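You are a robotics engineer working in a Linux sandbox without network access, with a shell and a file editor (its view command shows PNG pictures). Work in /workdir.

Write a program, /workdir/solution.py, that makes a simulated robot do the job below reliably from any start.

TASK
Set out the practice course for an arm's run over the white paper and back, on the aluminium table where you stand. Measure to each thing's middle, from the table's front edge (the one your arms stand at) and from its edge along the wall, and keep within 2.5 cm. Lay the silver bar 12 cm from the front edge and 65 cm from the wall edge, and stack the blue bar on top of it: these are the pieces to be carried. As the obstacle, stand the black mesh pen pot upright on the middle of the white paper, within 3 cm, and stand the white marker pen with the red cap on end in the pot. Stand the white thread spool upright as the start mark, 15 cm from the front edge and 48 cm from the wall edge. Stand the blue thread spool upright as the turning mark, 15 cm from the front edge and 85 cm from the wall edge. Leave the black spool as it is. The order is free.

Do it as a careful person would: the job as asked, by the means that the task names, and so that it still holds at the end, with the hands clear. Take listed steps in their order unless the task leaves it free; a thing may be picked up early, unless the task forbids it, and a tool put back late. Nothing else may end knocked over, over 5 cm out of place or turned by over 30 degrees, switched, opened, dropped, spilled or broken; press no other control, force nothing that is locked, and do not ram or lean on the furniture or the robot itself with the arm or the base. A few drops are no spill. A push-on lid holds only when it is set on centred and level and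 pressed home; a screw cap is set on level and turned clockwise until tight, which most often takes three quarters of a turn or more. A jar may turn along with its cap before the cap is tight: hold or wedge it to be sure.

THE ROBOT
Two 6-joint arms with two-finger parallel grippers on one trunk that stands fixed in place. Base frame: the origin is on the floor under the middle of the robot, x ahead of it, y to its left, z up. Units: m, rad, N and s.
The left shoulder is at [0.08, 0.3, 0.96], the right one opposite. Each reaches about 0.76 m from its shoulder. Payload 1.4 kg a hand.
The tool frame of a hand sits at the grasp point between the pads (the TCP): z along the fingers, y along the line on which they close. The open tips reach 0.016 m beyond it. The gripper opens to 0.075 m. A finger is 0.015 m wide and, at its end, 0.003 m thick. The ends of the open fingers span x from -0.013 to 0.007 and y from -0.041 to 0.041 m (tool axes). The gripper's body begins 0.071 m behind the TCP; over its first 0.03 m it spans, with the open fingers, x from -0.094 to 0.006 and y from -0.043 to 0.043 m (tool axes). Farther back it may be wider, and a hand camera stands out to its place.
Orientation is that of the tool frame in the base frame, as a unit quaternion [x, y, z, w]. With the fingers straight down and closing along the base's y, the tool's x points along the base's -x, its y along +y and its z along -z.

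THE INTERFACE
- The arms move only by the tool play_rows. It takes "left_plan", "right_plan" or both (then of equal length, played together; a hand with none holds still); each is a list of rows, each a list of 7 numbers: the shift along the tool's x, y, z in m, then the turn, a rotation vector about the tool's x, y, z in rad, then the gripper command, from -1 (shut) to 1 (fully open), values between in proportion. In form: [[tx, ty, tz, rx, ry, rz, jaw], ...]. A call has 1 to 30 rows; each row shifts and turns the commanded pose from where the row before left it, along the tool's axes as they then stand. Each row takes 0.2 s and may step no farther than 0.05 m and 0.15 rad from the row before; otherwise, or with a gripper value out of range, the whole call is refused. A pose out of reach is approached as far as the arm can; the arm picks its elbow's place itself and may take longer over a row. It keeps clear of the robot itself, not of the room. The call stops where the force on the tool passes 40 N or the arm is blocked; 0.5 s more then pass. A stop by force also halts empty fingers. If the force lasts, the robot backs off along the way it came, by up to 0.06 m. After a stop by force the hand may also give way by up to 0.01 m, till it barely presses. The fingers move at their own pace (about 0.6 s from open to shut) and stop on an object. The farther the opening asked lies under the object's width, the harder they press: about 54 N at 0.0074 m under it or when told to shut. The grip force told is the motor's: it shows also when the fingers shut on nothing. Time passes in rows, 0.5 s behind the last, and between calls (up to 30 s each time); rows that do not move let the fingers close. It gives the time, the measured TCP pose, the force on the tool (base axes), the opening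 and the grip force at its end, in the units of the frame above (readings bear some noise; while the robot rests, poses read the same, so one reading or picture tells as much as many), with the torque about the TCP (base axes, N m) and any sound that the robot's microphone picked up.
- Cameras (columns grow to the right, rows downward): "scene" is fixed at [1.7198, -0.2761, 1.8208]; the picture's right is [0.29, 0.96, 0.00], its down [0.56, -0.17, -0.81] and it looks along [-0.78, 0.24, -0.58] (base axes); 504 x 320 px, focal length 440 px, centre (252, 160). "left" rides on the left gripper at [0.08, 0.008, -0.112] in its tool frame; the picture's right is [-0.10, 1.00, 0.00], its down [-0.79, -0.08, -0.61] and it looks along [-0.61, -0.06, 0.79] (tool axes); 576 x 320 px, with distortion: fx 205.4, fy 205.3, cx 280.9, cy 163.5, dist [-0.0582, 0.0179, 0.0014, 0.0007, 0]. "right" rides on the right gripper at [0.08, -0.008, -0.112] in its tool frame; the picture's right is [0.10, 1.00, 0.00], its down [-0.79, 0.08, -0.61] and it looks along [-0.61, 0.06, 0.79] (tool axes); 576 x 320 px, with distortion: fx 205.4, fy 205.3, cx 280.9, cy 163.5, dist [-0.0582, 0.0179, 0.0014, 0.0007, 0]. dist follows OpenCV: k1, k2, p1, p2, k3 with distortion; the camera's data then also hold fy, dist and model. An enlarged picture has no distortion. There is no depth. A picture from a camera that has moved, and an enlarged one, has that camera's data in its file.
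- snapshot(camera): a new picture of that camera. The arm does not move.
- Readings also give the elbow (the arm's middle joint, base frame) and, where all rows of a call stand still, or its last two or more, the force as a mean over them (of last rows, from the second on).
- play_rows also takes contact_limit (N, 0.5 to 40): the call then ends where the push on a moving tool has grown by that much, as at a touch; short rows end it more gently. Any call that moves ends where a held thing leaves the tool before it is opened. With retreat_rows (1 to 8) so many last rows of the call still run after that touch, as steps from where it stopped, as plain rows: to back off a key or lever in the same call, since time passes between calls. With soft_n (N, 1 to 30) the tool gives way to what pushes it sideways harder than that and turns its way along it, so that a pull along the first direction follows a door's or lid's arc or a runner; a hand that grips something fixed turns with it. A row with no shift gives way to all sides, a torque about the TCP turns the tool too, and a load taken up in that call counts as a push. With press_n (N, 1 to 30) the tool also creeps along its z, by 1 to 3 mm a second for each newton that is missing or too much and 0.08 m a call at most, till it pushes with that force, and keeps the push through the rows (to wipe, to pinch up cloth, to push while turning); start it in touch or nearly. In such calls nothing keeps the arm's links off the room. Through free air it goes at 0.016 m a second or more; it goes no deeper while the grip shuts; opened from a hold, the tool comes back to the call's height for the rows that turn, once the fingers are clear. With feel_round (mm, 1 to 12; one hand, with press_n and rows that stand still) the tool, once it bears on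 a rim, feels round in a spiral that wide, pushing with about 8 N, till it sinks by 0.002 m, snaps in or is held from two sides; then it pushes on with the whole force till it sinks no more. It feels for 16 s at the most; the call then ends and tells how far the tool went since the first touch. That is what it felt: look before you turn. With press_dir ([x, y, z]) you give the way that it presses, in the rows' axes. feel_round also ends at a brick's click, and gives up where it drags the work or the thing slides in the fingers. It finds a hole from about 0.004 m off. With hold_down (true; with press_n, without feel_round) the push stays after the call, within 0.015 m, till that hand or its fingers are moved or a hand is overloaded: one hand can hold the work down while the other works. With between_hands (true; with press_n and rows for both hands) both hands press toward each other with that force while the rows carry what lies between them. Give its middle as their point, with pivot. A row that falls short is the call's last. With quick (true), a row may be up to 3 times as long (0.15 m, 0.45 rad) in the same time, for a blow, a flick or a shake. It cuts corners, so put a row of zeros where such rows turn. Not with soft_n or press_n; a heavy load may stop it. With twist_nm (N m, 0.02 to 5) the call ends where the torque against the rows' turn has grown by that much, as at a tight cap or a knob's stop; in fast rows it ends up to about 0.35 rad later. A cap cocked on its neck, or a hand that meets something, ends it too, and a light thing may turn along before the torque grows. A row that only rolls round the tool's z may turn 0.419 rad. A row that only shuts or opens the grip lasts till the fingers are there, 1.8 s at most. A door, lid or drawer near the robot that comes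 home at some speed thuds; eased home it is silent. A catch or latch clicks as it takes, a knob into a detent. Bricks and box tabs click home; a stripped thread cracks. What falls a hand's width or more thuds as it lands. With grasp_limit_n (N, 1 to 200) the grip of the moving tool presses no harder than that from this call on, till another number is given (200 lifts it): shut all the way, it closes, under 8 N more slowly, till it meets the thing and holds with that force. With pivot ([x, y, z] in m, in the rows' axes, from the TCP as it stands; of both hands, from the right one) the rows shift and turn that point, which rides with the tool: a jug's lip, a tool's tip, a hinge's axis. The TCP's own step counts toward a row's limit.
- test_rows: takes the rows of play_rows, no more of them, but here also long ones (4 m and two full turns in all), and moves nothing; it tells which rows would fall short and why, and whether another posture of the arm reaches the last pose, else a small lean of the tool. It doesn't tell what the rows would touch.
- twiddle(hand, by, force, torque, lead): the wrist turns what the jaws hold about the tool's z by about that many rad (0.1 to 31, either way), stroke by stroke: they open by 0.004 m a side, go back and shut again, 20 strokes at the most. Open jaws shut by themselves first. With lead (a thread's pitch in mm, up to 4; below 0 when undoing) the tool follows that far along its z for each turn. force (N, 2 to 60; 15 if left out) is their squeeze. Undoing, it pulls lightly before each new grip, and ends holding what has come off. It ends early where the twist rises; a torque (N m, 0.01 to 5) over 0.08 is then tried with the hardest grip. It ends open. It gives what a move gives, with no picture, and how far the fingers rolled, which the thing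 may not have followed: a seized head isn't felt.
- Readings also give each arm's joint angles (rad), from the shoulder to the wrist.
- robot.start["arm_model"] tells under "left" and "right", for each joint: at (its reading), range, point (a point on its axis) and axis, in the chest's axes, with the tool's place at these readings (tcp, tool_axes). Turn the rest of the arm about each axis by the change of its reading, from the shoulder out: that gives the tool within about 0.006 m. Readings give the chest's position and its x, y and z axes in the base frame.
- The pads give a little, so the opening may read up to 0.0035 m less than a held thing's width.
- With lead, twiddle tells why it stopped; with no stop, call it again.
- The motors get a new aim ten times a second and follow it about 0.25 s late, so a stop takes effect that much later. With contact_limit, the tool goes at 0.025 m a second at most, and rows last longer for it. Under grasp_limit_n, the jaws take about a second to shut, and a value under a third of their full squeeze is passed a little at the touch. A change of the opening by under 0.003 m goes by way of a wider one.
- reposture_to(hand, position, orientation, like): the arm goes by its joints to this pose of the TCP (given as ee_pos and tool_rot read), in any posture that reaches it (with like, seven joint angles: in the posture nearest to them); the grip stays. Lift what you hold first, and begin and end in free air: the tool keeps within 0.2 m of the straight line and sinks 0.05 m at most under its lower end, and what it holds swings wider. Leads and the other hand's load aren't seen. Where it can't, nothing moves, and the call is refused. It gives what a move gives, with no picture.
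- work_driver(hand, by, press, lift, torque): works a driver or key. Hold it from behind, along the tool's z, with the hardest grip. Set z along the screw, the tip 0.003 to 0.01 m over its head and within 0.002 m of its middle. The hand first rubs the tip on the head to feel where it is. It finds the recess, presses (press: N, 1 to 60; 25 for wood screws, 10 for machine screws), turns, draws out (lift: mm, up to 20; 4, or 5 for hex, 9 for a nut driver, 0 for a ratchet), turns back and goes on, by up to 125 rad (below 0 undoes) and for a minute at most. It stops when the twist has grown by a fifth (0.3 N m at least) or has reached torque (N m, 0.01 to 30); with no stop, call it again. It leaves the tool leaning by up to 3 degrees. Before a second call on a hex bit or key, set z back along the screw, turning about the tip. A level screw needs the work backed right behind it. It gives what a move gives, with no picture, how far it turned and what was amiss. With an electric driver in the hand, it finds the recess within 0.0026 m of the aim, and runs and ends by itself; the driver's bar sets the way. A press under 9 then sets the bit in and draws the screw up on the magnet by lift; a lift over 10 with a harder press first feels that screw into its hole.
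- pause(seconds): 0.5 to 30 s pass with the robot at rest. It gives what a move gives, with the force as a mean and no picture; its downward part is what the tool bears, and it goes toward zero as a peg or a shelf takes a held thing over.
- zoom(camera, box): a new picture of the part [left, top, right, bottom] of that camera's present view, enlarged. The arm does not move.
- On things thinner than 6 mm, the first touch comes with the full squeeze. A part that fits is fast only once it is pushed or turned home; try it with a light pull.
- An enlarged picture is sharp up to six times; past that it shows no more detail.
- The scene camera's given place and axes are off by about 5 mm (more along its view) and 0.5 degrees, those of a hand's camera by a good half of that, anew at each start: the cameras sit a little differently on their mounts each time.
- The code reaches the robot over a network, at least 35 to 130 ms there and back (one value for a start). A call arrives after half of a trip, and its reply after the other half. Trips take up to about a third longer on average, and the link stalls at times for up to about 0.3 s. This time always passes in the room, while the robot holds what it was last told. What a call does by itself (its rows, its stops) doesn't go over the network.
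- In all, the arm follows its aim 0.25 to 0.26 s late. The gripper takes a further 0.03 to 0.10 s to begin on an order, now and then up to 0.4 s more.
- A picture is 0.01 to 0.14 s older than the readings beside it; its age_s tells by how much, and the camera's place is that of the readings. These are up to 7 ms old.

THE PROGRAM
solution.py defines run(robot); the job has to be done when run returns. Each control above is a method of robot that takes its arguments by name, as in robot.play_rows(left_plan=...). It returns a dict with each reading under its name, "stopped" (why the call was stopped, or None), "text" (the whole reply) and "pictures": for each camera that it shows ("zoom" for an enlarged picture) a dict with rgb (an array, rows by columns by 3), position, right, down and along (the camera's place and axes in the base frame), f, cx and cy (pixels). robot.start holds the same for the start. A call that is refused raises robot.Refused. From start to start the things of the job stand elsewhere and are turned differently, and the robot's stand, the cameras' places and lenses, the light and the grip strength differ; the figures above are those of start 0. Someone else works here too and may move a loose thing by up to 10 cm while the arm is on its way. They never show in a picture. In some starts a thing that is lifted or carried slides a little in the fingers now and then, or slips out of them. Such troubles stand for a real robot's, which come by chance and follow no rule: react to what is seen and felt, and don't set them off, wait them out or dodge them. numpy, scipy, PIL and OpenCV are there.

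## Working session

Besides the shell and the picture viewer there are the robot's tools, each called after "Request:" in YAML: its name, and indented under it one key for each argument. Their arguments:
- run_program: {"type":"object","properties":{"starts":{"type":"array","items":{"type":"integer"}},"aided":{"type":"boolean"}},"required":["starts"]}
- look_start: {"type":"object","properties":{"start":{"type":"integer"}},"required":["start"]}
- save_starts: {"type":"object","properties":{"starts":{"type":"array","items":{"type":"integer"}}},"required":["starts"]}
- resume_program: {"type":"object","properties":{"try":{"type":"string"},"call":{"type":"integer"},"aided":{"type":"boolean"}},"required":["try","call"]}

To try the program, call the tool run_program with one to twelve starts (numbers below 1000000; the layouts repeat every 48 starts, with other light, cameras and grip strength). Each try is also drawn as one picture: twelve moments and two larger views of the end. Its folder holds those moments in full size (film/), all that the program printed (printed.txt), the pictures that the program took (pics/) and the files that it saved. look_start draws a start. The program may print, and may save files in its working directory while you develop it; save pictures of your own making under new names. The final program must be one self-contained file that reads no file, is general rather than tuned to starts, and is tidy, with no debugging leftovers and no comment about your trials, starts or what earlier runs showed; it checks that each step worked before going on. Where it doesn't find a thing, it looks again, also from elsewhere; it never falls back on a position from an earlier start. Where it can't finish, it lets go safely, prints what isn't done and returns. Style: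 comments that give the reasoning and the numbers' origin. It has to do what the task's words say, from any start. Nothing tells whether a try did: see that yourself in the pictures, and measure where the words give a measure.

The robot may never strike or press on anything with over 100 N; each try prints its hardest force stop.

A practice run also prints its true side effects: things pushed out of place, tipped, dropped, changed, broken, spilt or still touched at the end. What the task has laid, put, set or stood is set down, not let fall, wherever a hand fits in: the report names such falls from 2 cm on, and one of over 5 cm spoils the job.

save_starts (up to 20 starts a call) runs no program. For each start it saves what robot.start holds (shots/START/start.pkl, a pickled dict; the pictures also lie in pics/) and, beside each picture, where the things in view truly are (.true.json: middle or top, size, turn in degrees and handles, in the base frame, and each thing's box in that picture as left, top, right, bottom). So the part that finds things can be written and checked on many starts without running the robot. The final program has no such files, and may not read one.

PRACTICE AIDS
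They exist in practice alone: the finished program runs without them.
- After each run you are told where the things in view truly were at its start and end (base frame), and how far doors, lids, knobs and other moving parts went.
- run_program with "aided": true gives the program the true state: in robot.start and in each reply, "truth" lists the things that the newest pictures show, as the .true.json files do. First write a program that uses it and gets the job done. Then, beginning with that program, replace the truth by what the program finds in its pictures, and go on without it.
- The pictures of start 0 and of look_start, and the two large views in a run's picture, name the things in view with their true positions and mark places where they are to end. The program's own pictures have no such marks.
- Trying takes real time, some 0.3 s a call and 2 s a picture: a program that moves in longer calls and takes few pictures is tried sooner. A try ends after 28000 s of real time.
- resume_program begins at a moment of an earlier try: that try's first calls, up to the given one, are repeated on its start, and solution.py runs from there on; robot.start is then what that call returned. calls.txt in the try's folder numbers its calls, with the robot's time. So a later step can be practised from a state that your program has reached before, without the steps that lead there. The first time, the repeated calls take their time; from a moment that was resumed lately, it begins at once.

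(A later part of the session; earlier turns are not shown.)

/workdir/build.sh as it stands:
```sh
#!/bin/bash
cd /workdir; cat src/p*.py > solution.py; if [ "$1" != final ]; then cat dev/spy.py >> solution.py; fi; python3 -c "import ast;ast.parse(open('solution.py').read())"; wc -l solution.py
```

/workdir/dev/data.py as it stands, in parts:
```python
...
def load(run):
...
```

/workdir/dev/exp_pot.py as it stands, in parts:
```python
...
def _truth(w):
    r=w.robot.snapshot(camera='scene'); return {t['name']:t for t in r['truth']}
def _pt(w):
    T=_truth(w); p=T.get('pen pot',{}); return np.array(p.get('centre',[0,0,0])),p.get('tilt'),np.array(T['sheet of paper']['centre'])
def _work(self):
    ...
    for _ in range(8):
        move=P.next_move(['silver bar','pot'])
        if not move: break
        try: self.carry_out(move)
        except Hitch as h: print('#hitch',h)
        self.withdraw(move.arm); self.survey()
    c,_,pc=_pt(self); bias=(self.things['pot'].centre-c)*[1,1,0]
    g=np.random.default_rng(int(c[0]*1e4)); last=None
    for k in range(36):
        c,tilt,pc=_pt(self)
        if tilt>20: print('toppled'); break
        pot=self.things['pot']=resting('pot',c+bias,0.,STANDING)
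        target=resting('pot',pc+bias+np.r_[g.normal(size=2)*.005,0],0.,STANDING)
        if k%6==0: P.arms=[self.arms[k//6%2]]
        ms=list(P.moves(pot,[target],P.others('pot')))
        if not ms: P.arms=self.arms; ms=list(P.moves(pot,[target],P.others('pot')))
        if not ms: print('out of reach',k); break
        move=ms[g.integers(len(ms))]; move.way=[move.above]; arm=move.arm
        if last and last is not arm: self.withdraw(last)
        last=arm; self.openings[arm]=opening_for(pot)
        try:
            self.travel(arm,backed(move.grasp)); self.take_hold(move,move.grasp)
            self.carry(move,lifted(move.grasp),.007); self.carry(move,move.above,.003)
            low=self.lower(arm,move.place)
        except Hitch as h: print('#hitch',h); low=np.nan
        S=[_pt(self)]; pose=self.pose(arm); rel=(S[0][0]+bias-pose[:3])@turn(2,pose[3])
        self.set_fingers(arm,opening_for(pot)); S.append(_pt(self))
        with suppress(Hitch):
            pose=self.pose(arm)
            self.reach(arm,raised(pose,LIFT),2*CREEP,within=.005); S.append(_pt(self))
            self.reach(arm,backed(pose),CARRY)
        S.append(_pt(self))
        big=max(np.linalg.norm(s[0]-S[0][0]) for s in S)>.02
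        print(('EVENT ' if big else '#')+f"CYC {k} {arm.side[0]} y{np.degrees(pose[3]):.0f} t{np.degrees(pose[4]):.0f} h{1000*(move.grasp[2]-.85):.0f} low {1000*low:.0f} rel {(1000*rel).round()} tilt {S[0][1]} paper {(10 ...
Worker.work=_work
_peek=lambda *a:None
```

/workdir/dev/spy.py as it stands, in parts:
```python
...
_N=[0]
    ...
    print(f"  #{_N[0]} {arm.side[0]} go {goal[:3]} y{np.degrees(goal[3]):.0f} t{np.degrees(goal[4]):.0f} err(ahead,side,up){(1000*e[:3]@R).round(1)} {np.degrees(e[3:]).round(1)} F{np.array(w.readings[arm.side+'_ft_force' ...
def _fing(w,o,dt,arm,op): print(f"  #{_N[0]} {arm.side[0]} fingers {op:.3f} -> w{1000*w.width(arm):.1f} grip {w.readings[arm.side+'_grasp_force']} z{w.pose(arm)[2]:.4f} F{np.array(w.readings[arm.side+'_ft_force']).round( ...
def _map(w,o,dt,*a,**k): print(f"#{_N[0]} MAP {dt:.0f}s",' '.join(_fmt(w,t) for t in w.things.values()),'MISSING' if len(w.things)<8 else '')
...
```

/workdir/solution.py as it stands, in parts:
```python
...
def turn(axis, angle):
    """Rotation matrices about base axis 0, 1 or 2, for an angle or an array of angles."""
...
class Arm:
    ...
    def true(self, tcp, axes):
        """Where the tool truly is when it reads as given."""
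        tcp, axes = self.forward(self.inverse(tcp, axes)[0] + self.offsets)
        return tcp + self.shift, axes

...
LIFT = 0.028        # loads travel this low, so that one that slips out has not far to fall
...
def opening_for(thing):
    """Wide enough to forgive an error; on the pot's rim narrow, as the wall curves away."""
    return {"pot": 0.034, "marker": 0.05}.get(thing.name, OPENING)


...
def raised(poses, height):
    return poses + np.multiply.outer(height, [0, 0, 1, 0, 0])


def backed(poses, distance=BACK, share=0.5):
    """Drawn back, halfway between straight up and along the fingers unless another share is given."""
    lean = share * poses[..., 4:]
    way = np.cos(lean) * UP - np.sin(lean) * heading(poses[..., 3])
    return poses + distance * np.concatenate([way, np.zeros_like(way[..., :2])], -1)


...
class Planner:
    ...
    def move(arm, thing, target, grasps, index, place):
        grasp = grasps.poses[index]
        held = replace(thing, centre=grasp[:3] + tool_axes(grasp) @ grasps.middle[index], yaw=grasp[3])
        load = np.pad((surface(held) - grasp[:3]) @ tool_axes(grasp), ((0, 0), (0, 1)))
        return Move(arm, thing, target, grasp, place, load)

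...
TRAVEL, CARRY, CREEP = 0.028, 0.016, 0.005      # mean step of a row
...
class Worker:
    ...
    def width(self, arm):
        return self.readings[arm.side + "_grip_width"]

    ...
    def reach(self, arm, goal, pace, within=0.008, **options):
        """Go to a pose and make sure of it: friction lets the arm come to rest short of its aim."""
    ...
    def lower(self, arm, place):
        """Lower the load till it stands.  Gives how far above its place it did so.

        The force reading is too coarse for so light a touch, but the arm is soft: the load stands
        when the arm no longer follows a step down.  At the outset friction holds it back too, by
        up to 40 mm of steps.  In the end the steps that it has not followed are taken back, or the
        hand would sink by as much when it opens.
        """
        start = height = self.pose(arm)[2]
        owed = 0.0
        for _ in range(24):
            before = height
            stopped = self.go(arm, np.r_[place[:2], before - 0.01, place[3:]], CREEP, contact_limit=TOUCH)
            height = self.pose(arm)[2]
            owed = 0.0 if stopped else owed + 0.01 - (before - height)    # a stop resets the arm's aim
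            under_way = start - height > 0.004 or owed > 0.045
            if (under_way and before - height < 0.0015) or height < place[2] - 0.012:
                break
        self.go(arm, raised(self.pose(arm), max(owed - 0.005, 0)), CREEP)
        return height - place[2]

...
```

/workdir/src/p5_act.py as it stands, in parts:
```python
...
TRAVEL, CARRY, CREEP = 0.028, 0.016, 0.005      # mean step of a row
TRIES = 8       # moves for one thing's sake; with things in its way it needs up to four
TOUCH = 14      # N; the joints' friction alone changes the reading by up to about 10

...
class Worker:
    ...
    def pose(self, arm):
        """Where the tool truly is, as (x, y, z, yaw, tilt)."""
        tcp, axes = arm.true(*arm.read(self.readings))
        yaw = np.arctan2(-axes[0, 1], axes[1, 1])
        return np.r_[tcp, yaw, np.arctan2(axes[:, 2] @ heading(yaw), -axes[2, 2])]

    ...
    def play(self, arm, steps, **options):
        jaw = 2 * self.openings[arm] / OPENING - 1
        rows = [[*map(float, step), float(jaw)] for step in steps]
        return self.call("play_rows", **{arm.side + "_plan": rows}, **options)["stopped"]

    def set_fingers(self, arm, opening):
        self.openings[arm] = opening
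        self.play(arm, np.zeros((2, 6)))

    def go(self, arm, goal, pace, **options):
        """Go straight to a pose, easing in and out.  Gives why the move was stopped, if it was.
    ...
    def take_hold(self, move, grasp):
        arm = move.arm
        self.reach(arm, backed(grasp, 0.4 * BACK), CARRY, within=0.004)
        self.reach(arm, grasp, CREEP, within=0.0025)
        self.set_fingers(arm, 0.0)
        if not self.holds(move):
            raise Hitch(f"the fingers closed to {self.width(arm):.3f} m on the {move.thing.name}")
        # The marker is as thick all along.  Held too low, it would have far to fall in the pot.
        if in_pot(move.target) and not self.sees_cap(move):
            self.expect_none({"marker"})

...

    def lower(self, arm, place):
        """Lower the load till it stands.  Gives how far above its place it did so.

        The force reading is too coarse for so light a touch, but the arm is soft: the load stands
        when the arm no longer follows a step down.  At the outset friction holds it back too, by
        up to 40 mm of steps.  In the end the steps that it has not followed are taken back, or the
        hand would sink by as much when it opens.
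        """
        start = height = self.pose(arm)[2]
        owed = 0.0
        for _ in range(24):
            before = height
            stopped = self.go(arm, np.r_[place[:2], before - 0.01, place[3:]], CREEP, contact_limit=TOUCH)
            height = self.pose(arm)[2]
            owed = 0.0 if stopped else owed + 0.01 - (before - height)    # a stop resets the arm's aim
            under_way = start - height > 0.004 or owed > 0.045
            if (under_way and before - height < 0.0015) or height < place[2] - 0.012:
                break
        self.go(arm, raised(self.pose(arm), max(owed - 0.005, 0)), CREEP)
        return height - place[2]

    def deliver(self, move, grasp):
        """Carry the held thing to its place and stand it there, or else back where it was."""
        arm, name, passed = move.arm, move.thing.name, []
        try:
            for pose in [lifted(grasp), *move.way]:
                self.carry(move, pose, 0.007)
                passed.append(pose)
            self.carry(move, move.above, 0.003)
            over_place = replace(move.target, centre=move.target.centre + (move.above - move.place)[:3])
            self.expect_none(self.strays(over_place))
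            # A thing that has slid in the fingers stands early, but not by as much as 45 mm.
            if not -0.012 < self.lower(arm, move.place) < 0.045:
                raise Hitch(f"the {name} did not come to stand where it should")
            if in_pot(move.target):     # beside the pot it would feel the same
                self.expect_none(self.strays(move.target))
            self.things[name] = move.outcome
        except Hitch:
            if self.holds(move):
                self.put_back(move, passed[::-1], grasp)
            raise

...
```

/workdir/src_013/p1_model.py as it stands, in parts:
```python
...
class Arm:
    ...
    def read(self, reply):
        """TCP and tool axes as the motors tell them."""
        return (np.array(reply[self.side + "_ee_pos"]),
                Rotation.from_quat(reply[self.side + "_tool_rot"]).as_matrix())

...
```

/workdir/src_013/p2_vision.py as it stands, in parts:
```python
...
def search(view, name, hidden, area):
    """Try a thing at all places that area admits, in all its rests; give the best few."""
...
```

```bash
cd /workdir; cat > dev/t30.py <<'E'
import re,sys,glob,numpy as np
rows=[]
for f in sum([sorted(glob.glob(f'runs/{b}*/dbg.txt')) for b in sys.argv[1:]],[]):
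    L=open(f).read().split('\n'); name=''
    for i,l in enumerate(L):
        if ' MOVE ' in l: name=l.split()[4][:6]
        if 'LOWERED' in l:
            def z(l):
                m=re.search(r'go \[([^\]]*)\].*up\)\[([^\]]*)\]',l); return float(m[1].split()[2])*1000+float(m[2].split()[2]),float(m[2].split()[2])
            j=i-2; steps=[]
            while L[j].rstrip().endswith('CL'): steps.insert(0,10-z(L[j])[1]); j-=1
            zb=z(L[i-2])[0]; za=z(L[i-1])[0]
            k=i+1
            while 'fingers' not in L[k]: k+=1
            zo=1000*float(re.search(r' z([\d.]+)',L[k])[1])
            rows.append((f[5:-8],name,float(l.split()[-1]),np.round(steps).astype(int),za-zb,zo-za,'stop' if 'touch' in L[i-2] or 'force' in L[i-2] else ''))
for r in rows:
    if len(sys.argv)>1: print(r[0],r[1],r[2],r[3],f'back {r[4]:.1f} open {r[5]:.1f}',r[6])
E
python3 dev/t30.py 014 | awk '{$1="";print}' | head -90
```

```text
 marker -3.0 [ 5 12 9 4 1] back 0.9 open 1.3
 silver 0.1 [ 1 11 8 10 -1] back -0.5 open 0.3
 blue 1.7 [ 6 2 8 10 1] back 6.0 open 0.1
 white -9.2 [ 0 7 10 9 10 0] back 1.0 open 0.8
 pot(0. 3.5 [16 7 0] back 0.1 open -0.6
 blue -3.2 [ 7 12 9 4 0] back 0.7 open 1.0
 marker -1.3 [ 6 10 10 3 0] back -0.9 open -0.4
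 silver -1.3 [ 4 8 10 5 1] back 1.1 open 0.1
 blue 0.9 [ 5 12 9 3 1] back 1.5 open -0.4
 white -4.7 [ 5 13 9 3 1] back 1.2 open -1.2
 pot(0. 2.3 [11 16 0] back -1.2 open 0.4
 blue -1.6 [ 9 10 6 3 0] back 0.5 open 0.2
 marker -1.7 [ 2 11 10 6 1] back 1.9 open -2.5
 marker 0.3 [ 8 6 9 10 11 10 10 10 11 11 8 10 11 10 2 1] back 0.9 open -5.2
 marker -1.6 [ 7 9 11 2 1] back 1.0 open -1.1
 silver -0.7 [-1 8 10 10 1] back -0.1 open 2.0
 blue -1.1 [ 4 10 10 8 -1] back -0.3 open 0.3
 white -7.5 [ 3 11 9 10 2 0] back 1.0 open -0.7
 pot(0. 3.9 [15 9 0] back 0.6 open -0.2
 blue 0.5 [ 8 13 5 0] back 0.1 open 0.4
 marker -1.5 [11 10 9 10 9 10 10 11 9 10 13 8 10 12 0] back 0.4 open -0.2
 marker -0.7 [ 9 12 7 0] back -0.5 open -0.3
 silver -1.6 [ 1 10 10 8 0] back 0.1 open 4.1
 blue -1.8 [ 2 11 9 10 -1] back 0.0 open 0.8
 white -0.8 [ 8 9 10 1] back 0.0 open 0.2
 pot(0. 2.7 [ 2 9 10 4 0] back 0.0 open 1.7
 pot(0. 5.1 [ 8 6 10 0] back 0.5 open 1.2
 blue 0.4 [13 7 9 0] back -0.2 open -0.9
 marker -0.3 [ 3 13 10 10 9 10 10 9 10 10 10 10 9 12 6 0] back 0.2 open -4.6
 marker -2.3 [ 4 12 9 5 0] back 0.1 open -0.3
 silver 1.4 [ 2 9 10 8 -1] back 0.1 open 1.2
 blue 1.3 [ 8 11 9 1] back 0.0 open 0.6
 white -2.7 [9 6 8 8 0] back 0.3 open -0.1
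 pot(0. 8.2 [9 6 0] back 0.2 open -0.7
 blue -2.9 [ 8 10 11 0] back -0.1 open 0.0
 marker -1.2 [ 3 6 11 9 11 10 10 10 9 11 10 10 10 9 10 1] back 0.2 open -2.9
 marker -1.6 [ 4 11 11 4 0] back 0.5 open -0.1
 silver 1.1 [ 0 11 10 5 0] back 1.1 open 0.9
 blue 0.9 [ 3 8 9 6 -1] back -0.6 open 2.8
 white -5.2 [ 4 7 10 9 0] back 0.7 open 1.4
 pot(0. -1.3 [-3 2 10 12 7 0] back -0.3 open 2.5
 blue -1.9 [11 13 5 1] back 0.3 open -1.1
 marker 0.0 [ 4 8 11 9 10 10 11 9 9 10 10 10 9 12 5 0] back 0.6 open -6.9
 marker -2.1 [ 5 10 10 4 1] back 1.4 open -1.5
 silver 1.1 [ 3 7 11 9 -1] back 0.6 open -0.1
 blue -0.3 [ 2 11 10 6 1] back 0.3 open 1.0
 blue 1.1 [ 2 7 10 6 0] back 1.4 open 4.0
 white -3.3 [ 4 8 9 10 1] back 1.2 open -0.4
 pot(0. 0.8 [6 5 9 0] back -0.8 open 0.4
 blue -1.3 [ 6 12 9 0] back 0.0 open 0.3
 marker -1.8 [ 9 11 9 10 9 10 10 10 12 10 10 11 11 10 2 1] back 0.5 open -10.0
 marker -2.1 [ 8 15 8 1] back -0.2 open 0.8
 silver 0.0 [ 0 8 12 7 0] back 0.9 open 1.5
 blue 5.8 [-1 9 10 3 0] back -1.4 open 5.7
 white -7.0 [ 2 10 12 8 2 1] back 0.6 open 0.5
 pot(0. 0.1 [ 7 10 8 3 0] back 0.8 open -0.5
 blue 2.0 [ 5 11 9 0] back 0.8 open 0.1
 marker -1.1 [ 4 10 11 10 10 10 10 10 9 10 9 10 11 8 6 0] back 1.4 open -8.2
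 marker -2.7 [ 6 10 10 5 1] back 0.4 open 0.1
 silver -2.5 [ 4 9 11 3 0] back 0.4 open 0.1
 silver 0.0 [ 1 8 10 7 0] back 0.4 open 0.8
 blue -0.4 [ 0 3 11 9 2 1] back 3.6 open 0.2
 white 3.8 [-1 10 9 4 0] back 0.4 open 2.3
 pot(0. 2.3 [10 12 6 -1] back -0.4 open -0.0
 blue -3.1 [ 8 11 9 3 0] back 0.6 open 0.0
 marker 1.8 [11 9 10 6 14 9 11 9 9 12 12 8 10 9 0] back 0.2 open -0.2
 marker -1.4 [ 7 10 10 4 1] back 0.8 open 0.1
 silver 1.7 [ 0 8 10 11 0] back -0.2 open 1.5
 blue 0.4 [ 4 5 9 10 0] back -0.2 open 3.3
 white -6.1 [ 8 9 10 6 0] back 0.4 open 0.5
 pot(0. 4.0 [14 9 0] back 0.3 open 0.4 stop
 blue -1.1 [10 10 6 1] back 0.3 open -1.9
 marker 0.3 [ 9 10 9 10 10 10 10 11 9 10 10 10 11 10 4 0] back 0.3 open -4.9
 marker -3.9 [ 4 12 9 6 1] back 0.5 open 0.3
 silver 5.4 [3 8 9 4 0] back -1.5 open 3.4
 blue 2.3 [-1 11 11 4 0] back -1.3 open 2.5
 white -4.8 [ 2 8 12 10 0] back 0.2 open -0.3
 pot(0. 3.9 [10 10 4 -1] back 0.1 open 0.0 stop
 blue -0.9 [ 9 10 10 0] back 0.3 open -1.1
 marker -4.5 [ 3 -1 6 11 11 10 9 11 10 10 10 8 11 10 12 9 1] back 1.8 open -0.8
 marker -0.3 [ 8 10 11 -2] back -0.8 open -3.5
 marker -1.4 [ 7 11 9 1] back 0.8 open -1.7
 silver -1.7 [ 9 13 7 2 0] back 0.5 open -0.4
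 silver -3.1 [ 2 8 9 10 0] back -0.5 open 2.5
 blue 1.0 [-1 12 10 5 1] back 1.7 open 0.0
 white -5.1 [ 9 11 9 4 1] back 0.7 open -4.9
 white -2.9 [ 5 9 12 5 1] back 0.8 open 0.4
 pot(0. 2.1 [23 2 1] back 0.1 open -1.2 stop
 blue 0.4 [ 8 9 10 1] back 1.3 open -0.2
 marker -1.7 [10 11 10 1] back 0.5 open -0.7
```

```bash
cd /workdir; cp -r src src_014; python3 - <<'E'
import sys; sys.path.insert(0,'dev'); from sub import *
cut('src/p5_act.py','    def lower(self, arm, place):','    def deliver(','''    def lower(self, arm, place):
        """Lower the load till it stands.  Gives how far above its place it did so.

        The force reading is too coarse for so light a touch, but the arm is soft: the load stands
        when the arm no longer follows a step down.  Friction holds it back too, at the outset for
        up to four steps and later now and then for one, so an early halt has to be confirmed.
        The steps that it has not followed are taken back, or the hand would sink when it opens.
        """
        start = height = self.pose(arm)[2]
        step, owed, halts = 0.01, 0.0, 0
        for _ in range(28):
            before = height
            stopped = self.go(arm, np.r_[place[:2], before - step, place[3:]], CREEP, contact_limit=TOUCH)
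            height = self.pose(arm)[2]
            followed = (before - height) / step
            owed = 0.0 if stopped else owed * (followed < 0.7) + step * (1 - followed)  # a stop resets the aim
            halts = halts + 1 if followed < 0.15 else 0
            enough = 5 if start - height < 0.004 else 3 if height > place[2] + 0.007 else 1
            if halts >= enough or height < place[2] - 0.012:
                break
        self.go(arm, raised(self.pose(arm), max(owed, 0)), CREEP)
        return height - place[2]

''')
sub('src/p5_act.py',('''    def set_fingers(self, arm, opening):
        self.openings[arm] = opening
        self.play(arm, np.zeros((2, 6)))''','''    def set_fingers(self, arm, opening, **options):
        self.openings[arm] = opening
        self.play(arm, np.zeros((2, 6)), **options)'''),
('''        self.set_fingers(arm, 0.0)
''','''        self.set_fingers(arm, 0.0, grasp_limit_n=GRIPS.get(move.thing.name, 200))
'''),
('''TOUCH = 14 ''','''GRIPS = {"pot": 20}
TOUCH = 14 '''))
sub('dev/spy.py',("def _fing(w,o,dt,arm,op): print(f\"  #{_N[0]} {arm.side[0]} fingers {op:.3f}","def _fing(w,o,dt,arm,op,**k): print(f\"  #{_N[0]} {arm.side[0]} fingers {op:.3f} {k.get('grasp_limit_n','')}"))
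sub('dev/exp_pot.py',("        last=arm; self","        V=k%3; GRIPS['pot']=(200,20,20)[V]\n        last=arm; self"),
("        self.set_fingers(arm,opening_for(pot)); S.append","""        for lim in ((20,8,3),(8,3),())[V]: self.set_fingers(arm,0.,grasp_limit_n=lim)
        if V<2: S.append(_pt(self))
        self.set_fingers(arm,opening_for(pot)); S.append"""),
('f"CYC {k} ','f"CYC {k} V{V} '))
E
./build.sh; cat dev/exp_pot.py >> solution.py
```

```text
1800 solution.py
```

Request:
run_program:
  starts: [1,11,18,29,3,6]
  aided: true

```text
start 1: the program ran to its end; ended at 1349 s after 1180 calls; force stops 0; side effects: pen pot tipped; paper was pushed out of place; picture: runs/017_start1/film.png
truly, at the start (base frame, m): raw aluminium bar middle [0.667, 0.05, 0.863], turned -87.0 degrees; aluminium table top top [0.822, 0.096, 0.85], turned -90.0 degrees; finished anodised bar middle [0.544, 0.287, 0.862], turned 40.0 degrees; pen pot middle [0.598, -0.197, 0.899], turned -89.0 degrees; sheet of paper middle [0.668, 0.052, 0.85]; marker pen middle [0.381, 0.201, 0.859], turned -148.0 degrees; part-used thread spool middle [0.41, -0.114, 0.895], turned 13.0 degrees; part-used thread spool middle [0.468, -0.236, 0.895], turned -15.0 degrees; thread spool middle [0.597, 0.445, 0.895], turned -90.0 degrees; computer plug middle [0.38, -0.6, 0.838], turned -90.0 degrees; power lead middle [0.586, -0.601, 0.836]
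truly, at the end (base frame, m): raw aluminium bar middle [0.431, 0.042, 0.862], turned -91.0 degrees; aluminium table top top [0.822, 0.096, 0.85], turned -90.0 degrees; finished anodised bar middle [0.544, 0.287, 0.862], turned 40.0 degrees; pen pot middle [0.686, 0.063, 0.89], turned -122.0 degrees; sheet of paper middle [0.595, 0.021, 0.85]; marker pen middle [0.381, 0.201, 0.859], turned -148.0 degrees; part-used thread spool middle [0.41, -0.114, 0.895], turned 13.0 degrees; part-used thread spool middle [0.468, -0.236, 0.895], turned -15.0 degrees; thread spool middle [0.597, 0.445, 0.895], turned -90.0 degrees
truly, parts that move: main switch turns from 0 (shut) to 90 (open) degrees: 90 at the start, 90 to 90 on the way, 90 at the end
EVENT CYC 3 V0 l y-23 t51 h88 low 0 rel [ -2. -40. -38.] tilt 2 paper [-6.  8.] [-1.  1.  0.]/2 [ 50. -36.   4.]/35 [ 18. -36. -13.]/0 [0. 0. 0.]/0
EVENT CYC 5 V2 l y-22 t51 h88 low -2 rel [ -5. -39. -35.] tilt 1 paper [ 7. -1.] [34.  2.  3.]/10 [-5.  0. -6.]/0 [0. 0. 0.]/0
EVENT CYC 13 V1 l y-26 t45 h88 low -4 rel [ -3. -40. -34.] tilt 2 paper [-6. -2.] [0. 0. 0.]/2 [26.  0. -4.]/0 [0. 0. 0.]/0 [0. 0. 0.]/0
EVENT CYC 17 V2 l y-11 t40 h88 low -3 rel [ -3. -38. -34.] tilt 1 paper [-7. -4.] [ -8. -21.   6.]/21 [ 12.   8. -11.]/0 [0. 0. 0.]/0
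EVENT CYC 35 V2 r y30 t47 h88 low -4 rel [ -4. -34. -34.] tilt 2 paper [-5. -5.] [ 87.  38. -10.]/90 [ 6. 11.  0.]/90 [0. 0. 0.]/90
Not in place: blue bar, white spool, pot, blue spool, marker

start 11: the program ran to its end; ended at 675 s after 552 calls; force stops 0; side effects: pen pot tipped; paper was pushed out of place; picture: runs/017_start11/film.png
truly, at the start (base frame, m): raw aluminium bar middle [0.668, 0.096, 0.863], turned -87.0 degrees; aluminium table top top [0.822, 0.146, 0.85], turned -90.0 degrees; finished anodised bar middle [0.585, 0.362, 0.862], turned -63.0 degrees; pen pot middle [0.582, -0.187, 0.899], turned -173.0 degrees; sheet of paper middle [0.668, 0.102, 0.85]; marker pen middle [0.431, 0.158, 0.859], turned -162.0 degrees; part-used thread spool middle [0.404, -0.024, 0.895], turned -115.0 degrees; part-used thread spool middle [0.433, -0.249, 0.895], turned 110.0 degrees; computer plug middle [0.38, -0.55, 0.838], turned -90.0 degrees; thread spool middle [0.597, 0.495, 0.895], turned -90.0 degrees; main switch middle [0.22, 0.58, 0.748], turned to 90.0 degrees (shut 0.0, open 90.0); power lead middle [0.586, -0.551, 0.836]; keyboard lead middle [0.624, -0.603, 0.82]
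truly, at the end (base frame, m): raw aluminium bar middle [0.432, 0.09, 0.862], turned -90.0 degrees; aluminium table top top [0.822, 0.146, 0.85], turned -90.0 degrees; finished anodised bar middle [0.585, 0.362, 0.862], turned -63.0 degrees; pen pot middle [0.575, 0.113, 0.899], turned -23.0 degrees; sheet of paper middle [0.604, 0.064, 0.85]; marker pen middle [0.429, 0.16, 0.859], turned -155.0 degrees; part-used thread spool middle [0.404, -0.024, 0.895], turned -115.0 degrees; part-used thread spool middle [0.433, -0.249, 0.895], turned 110.0 degrees; computer plug middle [0.38, -0.55, 0.838], turned -90.0 degrees
truly, parts that move: main switch turns from 0 (shut) to 90 (open) degrees: 90 at the start, 90 to 90 on the way, 90 at the end; feeder ram slides from 0 (shut) to 124 (open) mm: 0 at the start, 0 to 0 on the way, 0 at the end
EVENT CYC 9 V0 r y34 t65 h96 low -0 rel [  0.  41. -44.] tilt 3 paper [10.  6.] [ 2. -1.  3.]/3 [ 32.  11. -17.]/0 [0. 0. 0.]/0 [0. 0. 0.]/0
EVENT CYC 14 V2 l y-24 t41 h88 low -2 rel [ -3.  37. -36.] tilt 1 paper [2. 0.] [41.  9. 12.]/40 [31. 19. 10.]/129 [-96.  26. -23.]/180
toppled
Not in place: blue bar, white spool, pot, blue spool, marker

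start 18: the program ran to its end; ended at 1320 s after 910 calls; force stops 0; side effects: pen pot tipped; marker on the floor; paper was pushed out of place; picture: runs/017_start18/film.png
truly, at the start (base frame, m): raw aluminium bar middle [0.663, 0.093, 0.863], turned -88.0 degrees; aluminium table top top [0.822, 0.146, 0.85], turned -90.0 degrees; finished anodised bar middle [0.621, 0.372, 0.862], turned -28.0 degrees; pen pot middle [0.68, -0.159, 0.899], turned -179.0 degrees; sheet of paper middle [0.668, 0.102, 0.85]; marker pen middle [0.446, 0.161, 0.859], turned 98.0 degrees; part-used thread spool middle [0.413, -0.125, 0.895], turned -22.0 degrees; part-used thread spool middle [0.452, -0.335, 0.895], turned 123.0 degrees; computer plug middle [0.38, -0.55, 0.838], turned -90.0 degrees; thread spool middle [0.597, 0.495, 0.895], turned -90.0 degrees; power lead middle [0.586, -0.551, 0.836]; keyboard lead middle [0.624, -0.603, 0.82]
truly, at the end (base frame, m): raw aluminium bar middle [0.433, 0.087, 0.862], turned -91.0 degrees; aluminium table top top [0.822, 0.146, 0.85], turned -90.0 degrees; finished anodised bar middle [0.621, 0.372, 0.862], turned -28.0 degrees; pen pot middle [0.6, 0.15, 0.89], turned 141.0 degrees; sheet of paper middle [0.593, 0.15, 0.85]; part-used thread spool middle [0.413, -0.125, 0.895], turned -22.0 degrees; part-used thread spool middle [0.452, -0.335, 0.895], turned 123.0 degrees; thread spool middle [0.597, 0.495, 0.895], turned -90.0 degrees
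truly, parts that move: main switch turns from 0 (shut) to 90 (open) degrees: 90 at the start, 90 to 90 on the way, 90 at the end; escape key slides from 0 (shut) to 3 (open) mm: -0 at the start, -0 to -0 on the way, -0 at the end; feeder ram slides from 0 (shut) to 124 (open) mm: 0 at the start, 0 to 0 on the way, 0 at the end
EVENT CYC 4 V1 l y-18 t36 h88 low 0 rel [ -1. -39. -38.] tilt 1 paper [-5. -6.] [0. 0. 1.]/1 [ 26. -18.   8.]/20 [ -7.  11. -10.]/0 [0. 0. 0.]/0
EVENT CYC 9 V0 r y41 t66 h100 low 1 rel [  8.  41. -48.] tilt 4 paper [-6.  8.] [ 1. -2. -2.]/3 [34. 13.  6.]/61 [-19. -17. -17.]/90 [0. 0. 0.]/90
toppled
Not in place: blue bar, white spool, pot, blue spool, marker

start 29: the program ran to its end; ended at 1290 s after 1040 calls; force stops 0; side effects: pen pot tipped; paper was pushed out of place; picture: runs/017_start29/film.png
truly, at the start (base frame, m): raw aluminium bar middle [0.665, 0.049, 0.863], turned -87.0 degrees; aluminium table top top [0.822, 0.096, 0.85], turned -90.0 degrees; finished anodised bar middle [0.592, 0.272, 0.862], turned 58.0 degrees; pen pot middle [0.604, -0.2, 0.899], turned 179.0 degrees; sheet of paper middle [0.668, 0.052, 0.85]; marker pen middle [0.419, 0.142, 0.859], turned 32.0 degrees; part-used thread spool middle [0.422, -0.067, 0.895], turned -139.0 degrees; part-used thread spool middle [0.48, -0.215, 0.895], turned -43.0 degrees; thread spool middle [0.597, 0.445, 0.895], turned -90.0 degrees; computer plug middle [0.38, -0.6, 0.838], turned -90.0 degrees; power lead middle [0.586, -0.601, 0.836]; keyboard lead middle [0.624, -0.653, 0.82]
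truly, at the end (base frame, m): raw aluminium bar middle [0.432, 0.046, 0.862], turned -90.0 degrees; aluminium table top top [0.822, 0.096, 0.85], turned -90.0 degrees; finished anodised bar middle [0.592, 0.272, 0.862], turned 58.0 degrees; pen pot middle [0.637, 0.077, 0.89], turned 21.0 degrees; sheet of paper middle [0.593, 0.087, 0.85]; marker pen middle [0.414, 0.147, 0.859], turned 38.0 degrees; part-used thread spool middle [0.422, -0.067, 0.895], turned -139.0 degrees; part-used thread spool middle [0.48, -0.215, 0.895], turned -43.0 degrees; thread spool middle [0.597, 0.445, 0.895], turned -90.0 degrees
truly, parts that move: main switch turns from 0 (shut) to 90 (open) degrees: 90 at the start, 90 to 90 on the way, 90 at the end; feeder ram slides from 0 (shut) to 124 (open) mm: 0 at the start, 0 to 0 on the way, 0 at the end
EVENT CYC 25 V1 l y-21 t41 h88 low 3 rel [ -2.  37. -40.] tilt 2 paper [4. 3.] [1. 0. 0.]/2 [ 24. -25.   7.]/15 [-8.  2. -8.]/0 [0. 0. 0.]/0
EVENT CYC 31 V1 r y22 t62 h96 low 4 rel [  2. -35. -48.] tilt 4 paper [-7.  2.] [0. 0. 0.]/4 [ 52. -16. -12.]/90 [0. 0. 0.]/90 [0. 0. 0.]/90
toppled
Not in place: blue bar, white spool, pot, blue spool, marker

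start 3: the program ran to its end; ended at 1401 s after 1167 calls; force stops 0; side effects: pen pot tipped; paper was pushed out of place; pen pot was let fall 4 cm into its place; picture: runs/017_start3/film.png
truly, at the start (base frame, m): raw aluminium bar middle [0.67, 0.096, 0.863], turned -87.0 degrees; aluminium table top top [0.822, 0.146, 0.85], turned -90.0 degrees; finished anodised bar middle [0.557, 0.392, 0.862], turned -83.0 degrees; pen pot middle [0.559, -0.186, 0.899], turned -172.0 degrees; sheet of paper middle [0.668, 0.102, 0.85]; marker pen middle [0.423, 0.233, 0.859], turned 70.0 degrees; part-used thread spool middle [0.432, -0.074, 0.895], turned 25.0 degrees; part-used thread spool middle [0.448, -0.351, 0.895], turned -12.0 degrees; computer plug middle [0.38, -0.55, 0.838], turned -90.0 degrees; thread spool middle [0.597, 0.495, 0.895], turned -90.0 degrees; main switch middle [0.22, 0.58, 0.748], turned to 90.0 degrees (shut 0.0, open 90.0); power lead middle [0.586, -0.551, 0.836]; keyboard lead middle [0.624, -0.603, 0.82]
truly, at the end (base frame, m): raw aluminium bar middle [0.427, 0.096, 0.862], turned -90.0 degrees; aluminium table top top [0.822, 0.146, 0.85], turned -90.0 degrees; finished anodised bar middle [0.557, 0.392, 0.862], turned -83.0 degrees; pen pot middle [0.565, 0.15, 0.89], turned -173.0 degrees; sheet of paper middle [0.572, 0.203, 0.85]; marker pen middle [0.405, 0.237, 0.859], turned 86.0 degrees; part-used thread spool middle [0.432, -0.074, 0.895], turned 25.0 degrees; part-used thread spool middle [0.448, -0.351, 0.895], turned -12.0 degrees; computer plug middle [0.38, -0.55, 0.838], turned -90.0 degrees
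truly, parts that move: main switch turns from 0 (shut) to 90 (open) degrees: 90 at the start, 90 to 90 on the way, 90 at the end; feeder ram slides from 0 (shut) to 124 (open) mm: 0 at the start, 0 to 0 on the way, 0 at the end
EVENT CYC 31 V1 r y28 t64 h100 low -1 rel [ -1.  38. -47.] tilt 4 paper [ 11. -16.] [0. 0. 0.]/5 [45. 15.  8.]/24 [  8.  12. -11.]/0 [0. 0. 0.]/0
EVENT CYC 33 V0 l y-10 t31 h88 low 0 rel [  0. -37. -36.] tilt 3 paper [2. 6.] [1. 0. 1.]/3 [-17. -61. -18.]/90 [7. 1. 0.]/90 [0. 0. 0.]/90
toppled
Not in place: blue bar, white spool, pot, blue spool, marker

start 6: the program ran to its end; ended at 1388 s after 1129 calls; force stops 0; side effects: paper was pushed out of place; picture: runs/017_start6/film.png
truly, at the start (base frame, m): raw aluminium bar middle [0.663, 0.104, 0.863], turned -88.0 degrees; aluminium table top top [0.822, 0.146, 0.85], turned -90.0 degrees; finished anodised bar middle [0.608, 0.304, 0.862], turned 141.0 degrees; pen pot middle [0.681, -0.122, 0.899], turned -6.0 degrees; sheet of paper middle [0.668, 0.102, 0.85]; marker pen middle [0.473, 0.206, 0.859], turned -91.0 degrees; part-used thread spool middle [0.411, -0.128, 0.895], turned 35.0 degrees; part-used thread spool middle [0.467, -0.346, 0.895], turned -102.0 degrees; computer plug middle [0.38, -0.55, 0.838], turned -90.0 degrees; thread spool middle [0.597, 0.495, 0.895], turned -90.0 degrees; power lead middle [0.586, -0.551, 0.836]; keyboard lead middle [0.624, -0.603, 0.82]
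truly, at the end (base frame, m): raw aluminium bar middle [0.433, 0.094, 0.862], turned -90.0 degrees; aluminium table top top [0.822, 0.146, 0.85], turned -90.0 degrees; finished anodised bar middle [0.608, 0.304, 0.862], turned 141.0 degrees; pen pot middle [0.591, 0.101, 0.899], turned -56.0 degrees; sheet of paper middle [0.595, 0.083, 0.85]; marker pen middle [0.471, 0.207, 0.859], turned -93.0 degrees; part-used thread spool middle [0.411, -0.128, 0.895], turned 35.0 degrees; part-used thread spool middle [0.467, -0.346, 0.895], turned -102.0 degrees
truly, parts that move: main switch turns from 0 (shut) to 90 (open) degrees: 90 at the start, 90 to 90 on the way, 90 at the end
Not in place: blue bar, white spool, pot, blue spool, marker
```

```bash
cd /workdir; cat > dev/t31.py <<'E'
import re,sys,glob,numpy as np
rows=[]
for f in sum([sorted(glob.glob(f'runs/{b}*/dbg.txt')) for b in sys.argv[1:]],[]):
    L=open(f).read().split('\n'); w0=wl=None; ws=[]
    for i,l in enumerate(L):
        m=re.search(r'fingers ([\d.]+) ?(\d*) -> w([\d.]+) grip ([\d.]+)',l)
        if m and float(m[1])==0: ws.append((float(m[3]),float(m[4])))
        if 'LOWERED' in l: wl=float(re.search(r' w([\d.]+) g',L[i-1])[1])
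        if 'CYC' in l:
            m=re.search(r'CYC (\d+) (V\d )?(\w) y(\S+) t(\S+) h(\S+) low (\S+) rel \[([^\]]*)\] tilt (\S+) paper \[[^\]]*\] (.*)',l)
            rel=np.array(m[8].split(),float); mv=[(np.array(a.split(),float),float(b)) for a,b in re.findall(r'\[([^\]]*)\]/(\S+)',m[10])]
            d=mv[-3][0] if len(mv)>=3 else mv[0][0]; y=np.radians(float(m[4])); c,s=np.cos(y),np.sin(y)
            ahead=d[0]*c+d[1]*s; inward=(-d[0]*s+d[1]*c)*np.sign(rel[1])
            n={'V0 ':4,'V1 ':3}.get(m[2],1)
            rows.append((np.hypot(ahead,inward),f"{f[5:-8]:12} {m[1]:>2} {m[2] or ''} {m[3]} t{m[5]} h{m[6]} low{m[7]:>3} rel{rel} tilt{m[9]} w {ws[-n][0]} {wl} {[w for w in ws[len(ws)-n+1:]]} ahead {ahead:.0f} in {inward:.0f} up {d[2]:.0f}",float(m[5]),float(m[6]),wl,rel)); ws=[]
rows.sort(key=lambda r:-r[0])
for r in rows[:45]: print(r[1])
print('...')
for r in rows[45::14]: print(r[1])
D=np.array([r[0] for r in rows]); print(len(rows),np.percentile(D,[25,50,75,85,90,95]))
T=np.array([r[2] for r in rows]); H=np.array([r[3] for r in rows]); W=np.array([r[4] for r in rows])
for a in range(0,80,5):
    k=(T>=a)&(T<a+5)
    if k.any(): print('tilt',a,k.sum(),(D[k]>9).sum(),np.median(D[k]).round(1),np.median(W[k]))
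for a in range(0,14):
    k=(W>=a)&(W<a+1)
    if k.any(): print('w',a,k.sum(),(D[k]>9).sum())
E
python3 dev/t31.py 016 017
```

```text
016_start18   1  l t66 h96 low  5 rel[  5. -39. -48.] tilt7 w 7.8 5.8 [] ahead 70 in 142 up -5
016_start11   1  l t45 h88 low  0 rel[ -4.  34. -36.] tilt2 w 6.9 6.8 [] ahead 104 in 54 up -11
016_start29  22  r t56 h92 low  2 rel[  2.  39. -42.] tilt4 w 7.4 6.5 [] ahead 95 in 30 up -12
017_start1   35 V2  r t47 h88 low -4 rel[ -4. -34. -34.] tilt2 w 7.8 7.7 [] ahead 94 in 11 up -10
017_start3   33 V0  l t31 h88 low  0 rel[  0. -37. -36.] tilt3 w 4.0 4.0 [(4.4, 24.2), (4.6, 7.7), (4.7, 6.0)] ahead -6 in 63 up -18
017_start1    3 V0  l t51 h88 low  0 rel[ -2. -40. -38.] tilt2 w 6.7 6.6 [(7.2, 23.2), (7.5, 7.8), (7.6, 5.7)] ahead 60 in 14 up 4
017_start29  31 V1  r t62 h96 low  4 rel[  2. -35. -48.] tilt4 w 7.1 6.3 [(6.3, 39.2), (6.3, 39.4)] ahead 42 in 34 up -12
017_start3   31 V1  r t64 h100 low -1 rel[ -1.  38. -47.] tilt4 w 9.6 7.5 [(7.5, 22.2), (7.5, 22.8)] ahead 47 in -8 up 8
016_start3   26  l t39 h88 low -0 rel[ -3. -39. -37.] tilt2 w 5.8 5.7 [] ahead 42 in 18 up 5
017_start11  14 V2  l t41 h88 low -2 rel[ -3.  37. -36.] tilt1 w 6.1 6.5 [] ahead 34 in 25 up 12
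016_start18   0  l t52 h88 low  4 rel[ -1. -38. -39.] tilt6 w 7.4 6.9 [] ahead 35 in 19 up 9
017_start18   9 V0  r t66 h100 low  1 rel[  8.  41. -48.] tilt4 w 4.8 4.8 [(5.7, 20.0), (5.5, 8.4), (6.0, 6.3)] ahead 34 in -12 up 6
017_start29  25 V1  l t41 h88 low  3 rel[ -2.  37. -40.] tilt2 w 5.8 5.8 [(6.0, 6.7), (6.0, 7.1)] ahead 31 in -15 up 7
017_start1    5 V2  l t51 h88 low -2 rel[ -5. -39. -35.] tilt1 w 7.7 7.7 [] ahead 31 in -15 up 3
017_start11   9 V0  r t65 h96 low -0 rel[  0.  41. -44.] tilt3 w 7.3 7.0 [(7.3, 23.6), (7.6, 8.6), (8.0, 5.9)] ahead 33 in -9 up -17
016_start1    2  l t51 h88 low -0 rel[ -4. -39. -35.] tilt2 w 8.2 7.9 [] ahead 31 in 9 up -4
017_start18   4 V1  l t36 h88 low  0 rel[ -1. -39. -38.] tilt1 w 6.1 6.1 [(6.6, 7.2), (6.6, 7.5)] ahead 30 in 9 up 8
016_start6    4  l t46 h88 low 11 rel[  3.  34. -47.] tilt5 w 6.2 3.4 [] ahead 6 in 30 up -12
016_start18  18  r t53 h92 low  0 rel[ -3. -34. -42.] tilt1 w 6.7 6.6 [] ahead 30 in 3 up 8
016_start18  15  l t42 h88 low -0 rel[ -2. -41. -37.] tilt3 w 6.0 5.9 [] ahead 28 in -2 up 8
017_start1   13 V1  l t45 h88 low -4 rel[ -3. -40. -34.] tilt2 w 7.2 7.1 [(7.1, 18.2), (7.1, 18.9)] ahead 23 in -11 up -4
017_start1   17 V2  l t40 h88 low -3 rel[ -3. -38. -34.] tilt1 w 6.9 6.9 [] ahead -4 in 22 up 6
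016_start3    8  r t60 h96 low  1 rel[ -2.  40. -47.] tilt1 w 5.8 5.8 [] ahead 17 in -5 up -1
017_start3   20 V2  r t66 h100 low  3 rel[  4.  38. -51.] tilt5 w 7.0 6.4 [] ahead 13 in 11 up 3
017_start1    7 V1  r t55 h92 low -3 rel[ -6. -31. -38.] tilt1 w 9.1 9.1 [(9.1, 22.3), (9.1, 22.4)] ahead 14 in -5 up -6
017_start3    8 V2  r t66 h100 low -3 rel[ -4. -32. -47.] tilt2 w 9.5 9.5 [] ahead 13 in 5 up -1
016_start3   32  r t60 h96 low  0 rel[ -1.  38. -47.] tilt2 w 6.2 6.2 [] ahead -5 in 13 up -8
016_start3    7  r t70 h100 low -1 rel[  0.  39. -47.] tilt6 w 6.2 6.1 [] ahead 5 in 10 up -4
017_start6   34 V1  r t60 h96 low -0 rel[ -2.  38. -45.] tilt1 w 6.1 6.2 [(6.2, 48.6), (6.2, 48.2)] ahead 1 in 11 up -1
017_start1   31 V1  r t43 h88 low  2 rel[ -4. -34. -40.] tilt2 w 7.2 7.2 [(7.8, 7.4), (7.8, 6.7)] ahead 10 in -4 up -1
016_start1    0  l t52 h88 low  5 rel[  1. -36. -43.] tilt3 w 6.8 6.7 [] ahead 10 in 2 up -2
017_start11   3 V0  l t44 h88 low  0 rel[ -4. -35. -38.] tilt2 w 6.4 6.4 [(6.7, 23.4), (6.7, 8.0), (7.0, 6.0)] ahead 9 in -4 up -4
016_start1   30  r t56 h92 low  3 rel[  1.  37. -43.] tilt4 w 6.1 6.1 [] ahead 2 in 10 up -3
017_start11   0 V0  l t50 h88 low  0 rel[ -3.  36. -35.] tilt3 w 6.7 6.7 [(6.9, 23.6), (7.6, 7.4), (7.7, 5.7)] ahead 1 in 10 up -6
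017_start29  16 V1  l t40 h88 low -2 rel[ -2. -36. -36.] tilt3 w 7.2 7.0 [(6.4, 52.1), (6.4, 52.6)] ahead -7 in -7 up -1
017_start3    1 V1  l t39 h88 low -1 rel[ -4. -37. -37.] tilt1 w 6.9 6.8 [(6.8, 45.8), (6.8, 45.8)] ahead 1 in 9 up -4
016_start1   26  l t40 h88 low  1 rel[ -1.  36. -37.] tilt4 w 5.3 5.3 [] ahead 8 in 5 up -12
016_start29   0  l t58 h92 low  1 rel[ -1. -35. -43.] tilt3 w 6.1 6.1 [] ahead 2 in 9 up -2
017_start3   15 V0  l t30 h88 low -1 rel[  1. -38. -36.] tilt2 w 5.3 5.3 [(6.0, 24.9), (5.7, 7.2), (5.8, 6.5)] ahead -1 in 9 up -1
017_start6   27 V0  l t40 h88 low -3 rel[ -5.  38. -34.] tilt3 w 5.4 5.4 [(6.0, 24.6), (6.3, 7.9), (6.5, 5.8)] ahead -8 in 2 up -2
016_start3   18  r t57 h92 low  2 rel[  0. -36. -42.] tilt5 w 6.5 5.9 [] ahead 3 in 8 up -3
016_start1    1  l t54 h92 low  1 rel[ -3. -37. -45.] tilt1 w 6.3 6.2 [] ahead 8 in -3 up -5
016_start1   15  l t37 h88 low -3 rel[  1.  35. -34.] tilt4 w 5.8 5.7 [] ahead 6 in 5 up -2
017_start1    0 V0  l t53 h88 low  2 rel[  2. -40. -37.] tilt9 w 7.1 5.9 [(6.4, 23.9), (6.7, 7.6), (6.7, 7.5)] ahead -2 in 7 up -5
016_start3    9  r t61 h96 low 19 rel[ -1. -31. -48.] tilt1 w 6.0 5.9 [] ahead 0 in 7 up -23
...
017_start29  17 V2  l t40 h88 low -1 rel[ -3. -35. -36.] tilt1 w 5.8 5.8 [] ahead -4 in 6 up -1
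016_start1   32  r t57 h92 low  3 rel[ -1.  37. -42.] tilt4 w 8.0 7.6 [] ahead 4 in -1 up -3
017_start29  12 V0  l t39 h88 low -1 rel[ -4.  36. -36.] tilt2 w 5.2 5.3 [(5.9, 20.2), (5.7, 7.8), (5.7, 5.9)] ahead -3 in 2 up -9
017_start1   29 V2  l t47 h88 low  1 rel[ -2. -37. -38.] tilt3 w 7.2 7.2 [] ahead 3 in -1 up -2
017_start6   20 V2  r t71 h100 low  2 rel[  3.  39. -51.] tilt4 w 6.7 5.3 [] ahead 3 in 1 up -3
017_start29   9 V0  r t60 h96 low -0 rel[ -1.  37. -46.] tilt2 w 6.3 6.2 [(6.2, 20.5), (6.9, 8.0), (6.5, 6.1)] ahead 2 in 1 up -2
017_start29  29 V2  l t35 h88 low -3 rel[ -3. -37. -33.] tilt3 w 5.2 5.2 [] ahead 1 in 2 up -3
017_start29  30 V0  r t60 h96 low  3 rel[ -1. -34. -48.] tilt1 w 6.5 6.5 [(6.7, 19.8), (7.2, 7.6), (7.3, 6.0)] ahead 2 in 1 up -1
016_start1   11  r t56 h92 low -0 rel[ -3. -34. -42.] tilt2 w 7.7 7.7 [] ahead 0 in 1 up -1
017_start29  15 V0  l t40 h88 low -0 rel[ -4. -35. -37.] tilt1 w 5.3 5.4 [(5.6, 19.3), (5.6, 8.1), (5.7, 6.5)] ahead 1 in 1 up -5
016_start3   10  r t57 h92 low  4 rel[ -0. -33. -46.] tilt2 w 6.0 6.0 [] ahead 0 in 1 up -1
016_start1   23  r t49 h88 low  1 rel[ -3. -35. -38.] tilt2 w 7.1 7.0 [] ahead -1 in 1 up -2
016_start29   4  l t46 h88 low  1 rel[ -2. -36. -38.] tilt2 w 5.6 5.6 [] ahead 0 in 1 up -2
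017_start1   18 V0  r t55 h92 low  5 rel[ -1.  38. -46.] tilt1 w 6.2 6.2 [(6.4, 23.7), (6.8, 7.0), (6.7, 6.0)] ahead -1 in 1 up 0
017_start3    4 V1  l t37 h88 low -2 rel[  1.  37. -35.] tilt4 w 6.2 6.2 [(6.4, 7.3), (6.5, 7.4)] ahead -0 in 1 up -2
017_start6   23 V2  r t60 h96 low  3 rel[ -0.  39. -49.] tilt1 w 6.8 6.7 [] ahead 1 in -1 up 0
017_start1   24 V0  l t40 h88 low  4 rel[ -0.  32. -41.] tilt1 w 5.6 5.6 [(6.1, 23.3), (6.5, 8.0), (6.6, 6.2)] ahead 0 in 0 up 0
017_start6   31 V1  r t60 h96 low  4 rel[ -1.  39. -50.] tilt1 w 6.0 6.4 [(6.7, 7.9), (6.8, 6.4)] ahead 0 in 0 up 0
284 [ 1.          2.          4.          7.8270979  10.76070142 33.68253718]
tilt 25 2 0 2.4 5.550000000000001
tilt 30 11 2 2.0 5.0
tilt 35 26 3 1.7 5.7
tilt 40 63 8 2.0 6.0
tilt 45 40 4 1.4 6.8
tilt 50 34 7 2.6 6.85
tilt 55 41 4 2.0 6.8
tilt 60 37 5 1.4 6.3
tilt 65 22 5 2.5 6.45
tilt 70 8 1 3.0 6.25
w 3 1 1
w 4 12 2
w 5 70 7
w 6 127 19
w 7 56 8
w 8 13 0
w 9 5 2
```

```bash
cd /workdir; python3 - <<'E'
import sys; sys.path.insert(0,'dev'); from sub import *
cut('dev/exp_pot.py',"        S=[_pt(self)]; pose","Worker.work=_work",'''        pose=self.pose(arm); A=turn(2,pose[3]); S=[]; pics=[]
        def look():
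            r=self.robot.snapshot(camera=arm.side); T={t['name']:t for t in r['truth']}; p=T.get('pen pot')
            pics.append(r['pictures'][arm.side]['rgb'])
            if p is None: p=_truth(self).get('pen pot',{})
            S.append((np.array(p.get('centre',[0,0,0])),p.get('tilt'),self.pose(arm)[:3],np.array(self.readings[arm.side+'_ft_force']),self.width(arm),self.readings[arm.side+'_grasp_force'],p.get('turn')))
        look(); rel=(S[0][0]+bias-pose[:3])@A
        for op in (.004,.0075,.011,.015,.02,.026,.034):
            self.set_fingers(arm,op); look()
        with suppress(Hitch):
            pose=self.pose(arm)
            self.reach(arm,raised(pose,LIFT),2*CREEP,within=.005)
            self.reach(arm,backed(pose),CARRY)
        look()
        big=max(np.linalg.norm(s[0]-S[0][0]) for s in S)>.014
        print('#'+('EVENT ' if big else '')+f"CYC {k} {arm.side[0]} y{np.degrees(pose[3]):.0f} t{np.degrees(pose[4]):.0f} h{1000*(move.grasp[2]-.85):.0f} low {1000*low:.0f} rel {(1000*rel).round()} tilt {S[0][1]} turn {S[0][6]}")
        for a,b in zip(S,S[1:]): print(f"#    STEP w{1000*b[4]:.1f} g{b[5]:.0f} pot {(1000*(b[0]-a[0])@A).round()} tilt {b[1]} hand {(1000*(b[2]-a[2])@A).round(1)} F {(b[3]@A).round(1)}")
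        if big or k<2:
            for i,p in enumerate(pics): cv2.imwrite(f'c{k:02d}_{i}.png',p[...,::-1])
''')
sub('dev/exp_pot.py',("V=k%3; GRIPS['pot']=(200,20,20)[V]","GRIPS['pot']=200"),("range(36)","range(24)"))
E
./build.sh; cat dev/exp_pot.py >> solution.py; python3 - <<'E'
import pickle,glob,json
f=glob.glob('/workdir/shots/1/pics/*scene*.true.json'); print(f); print([t for t in json.load(open(f[0])) if 'pot' in t['name'] or 'paper' in t['name']] if f else '')
E
```

```text
1800 solution.py
['/workdir/shots/1/pics/000_scene.true.json']Traceback (most recent call last):
  File "<stdin>", line 2, in <module>
TypeError: string indices must be integers, not 'str'
```

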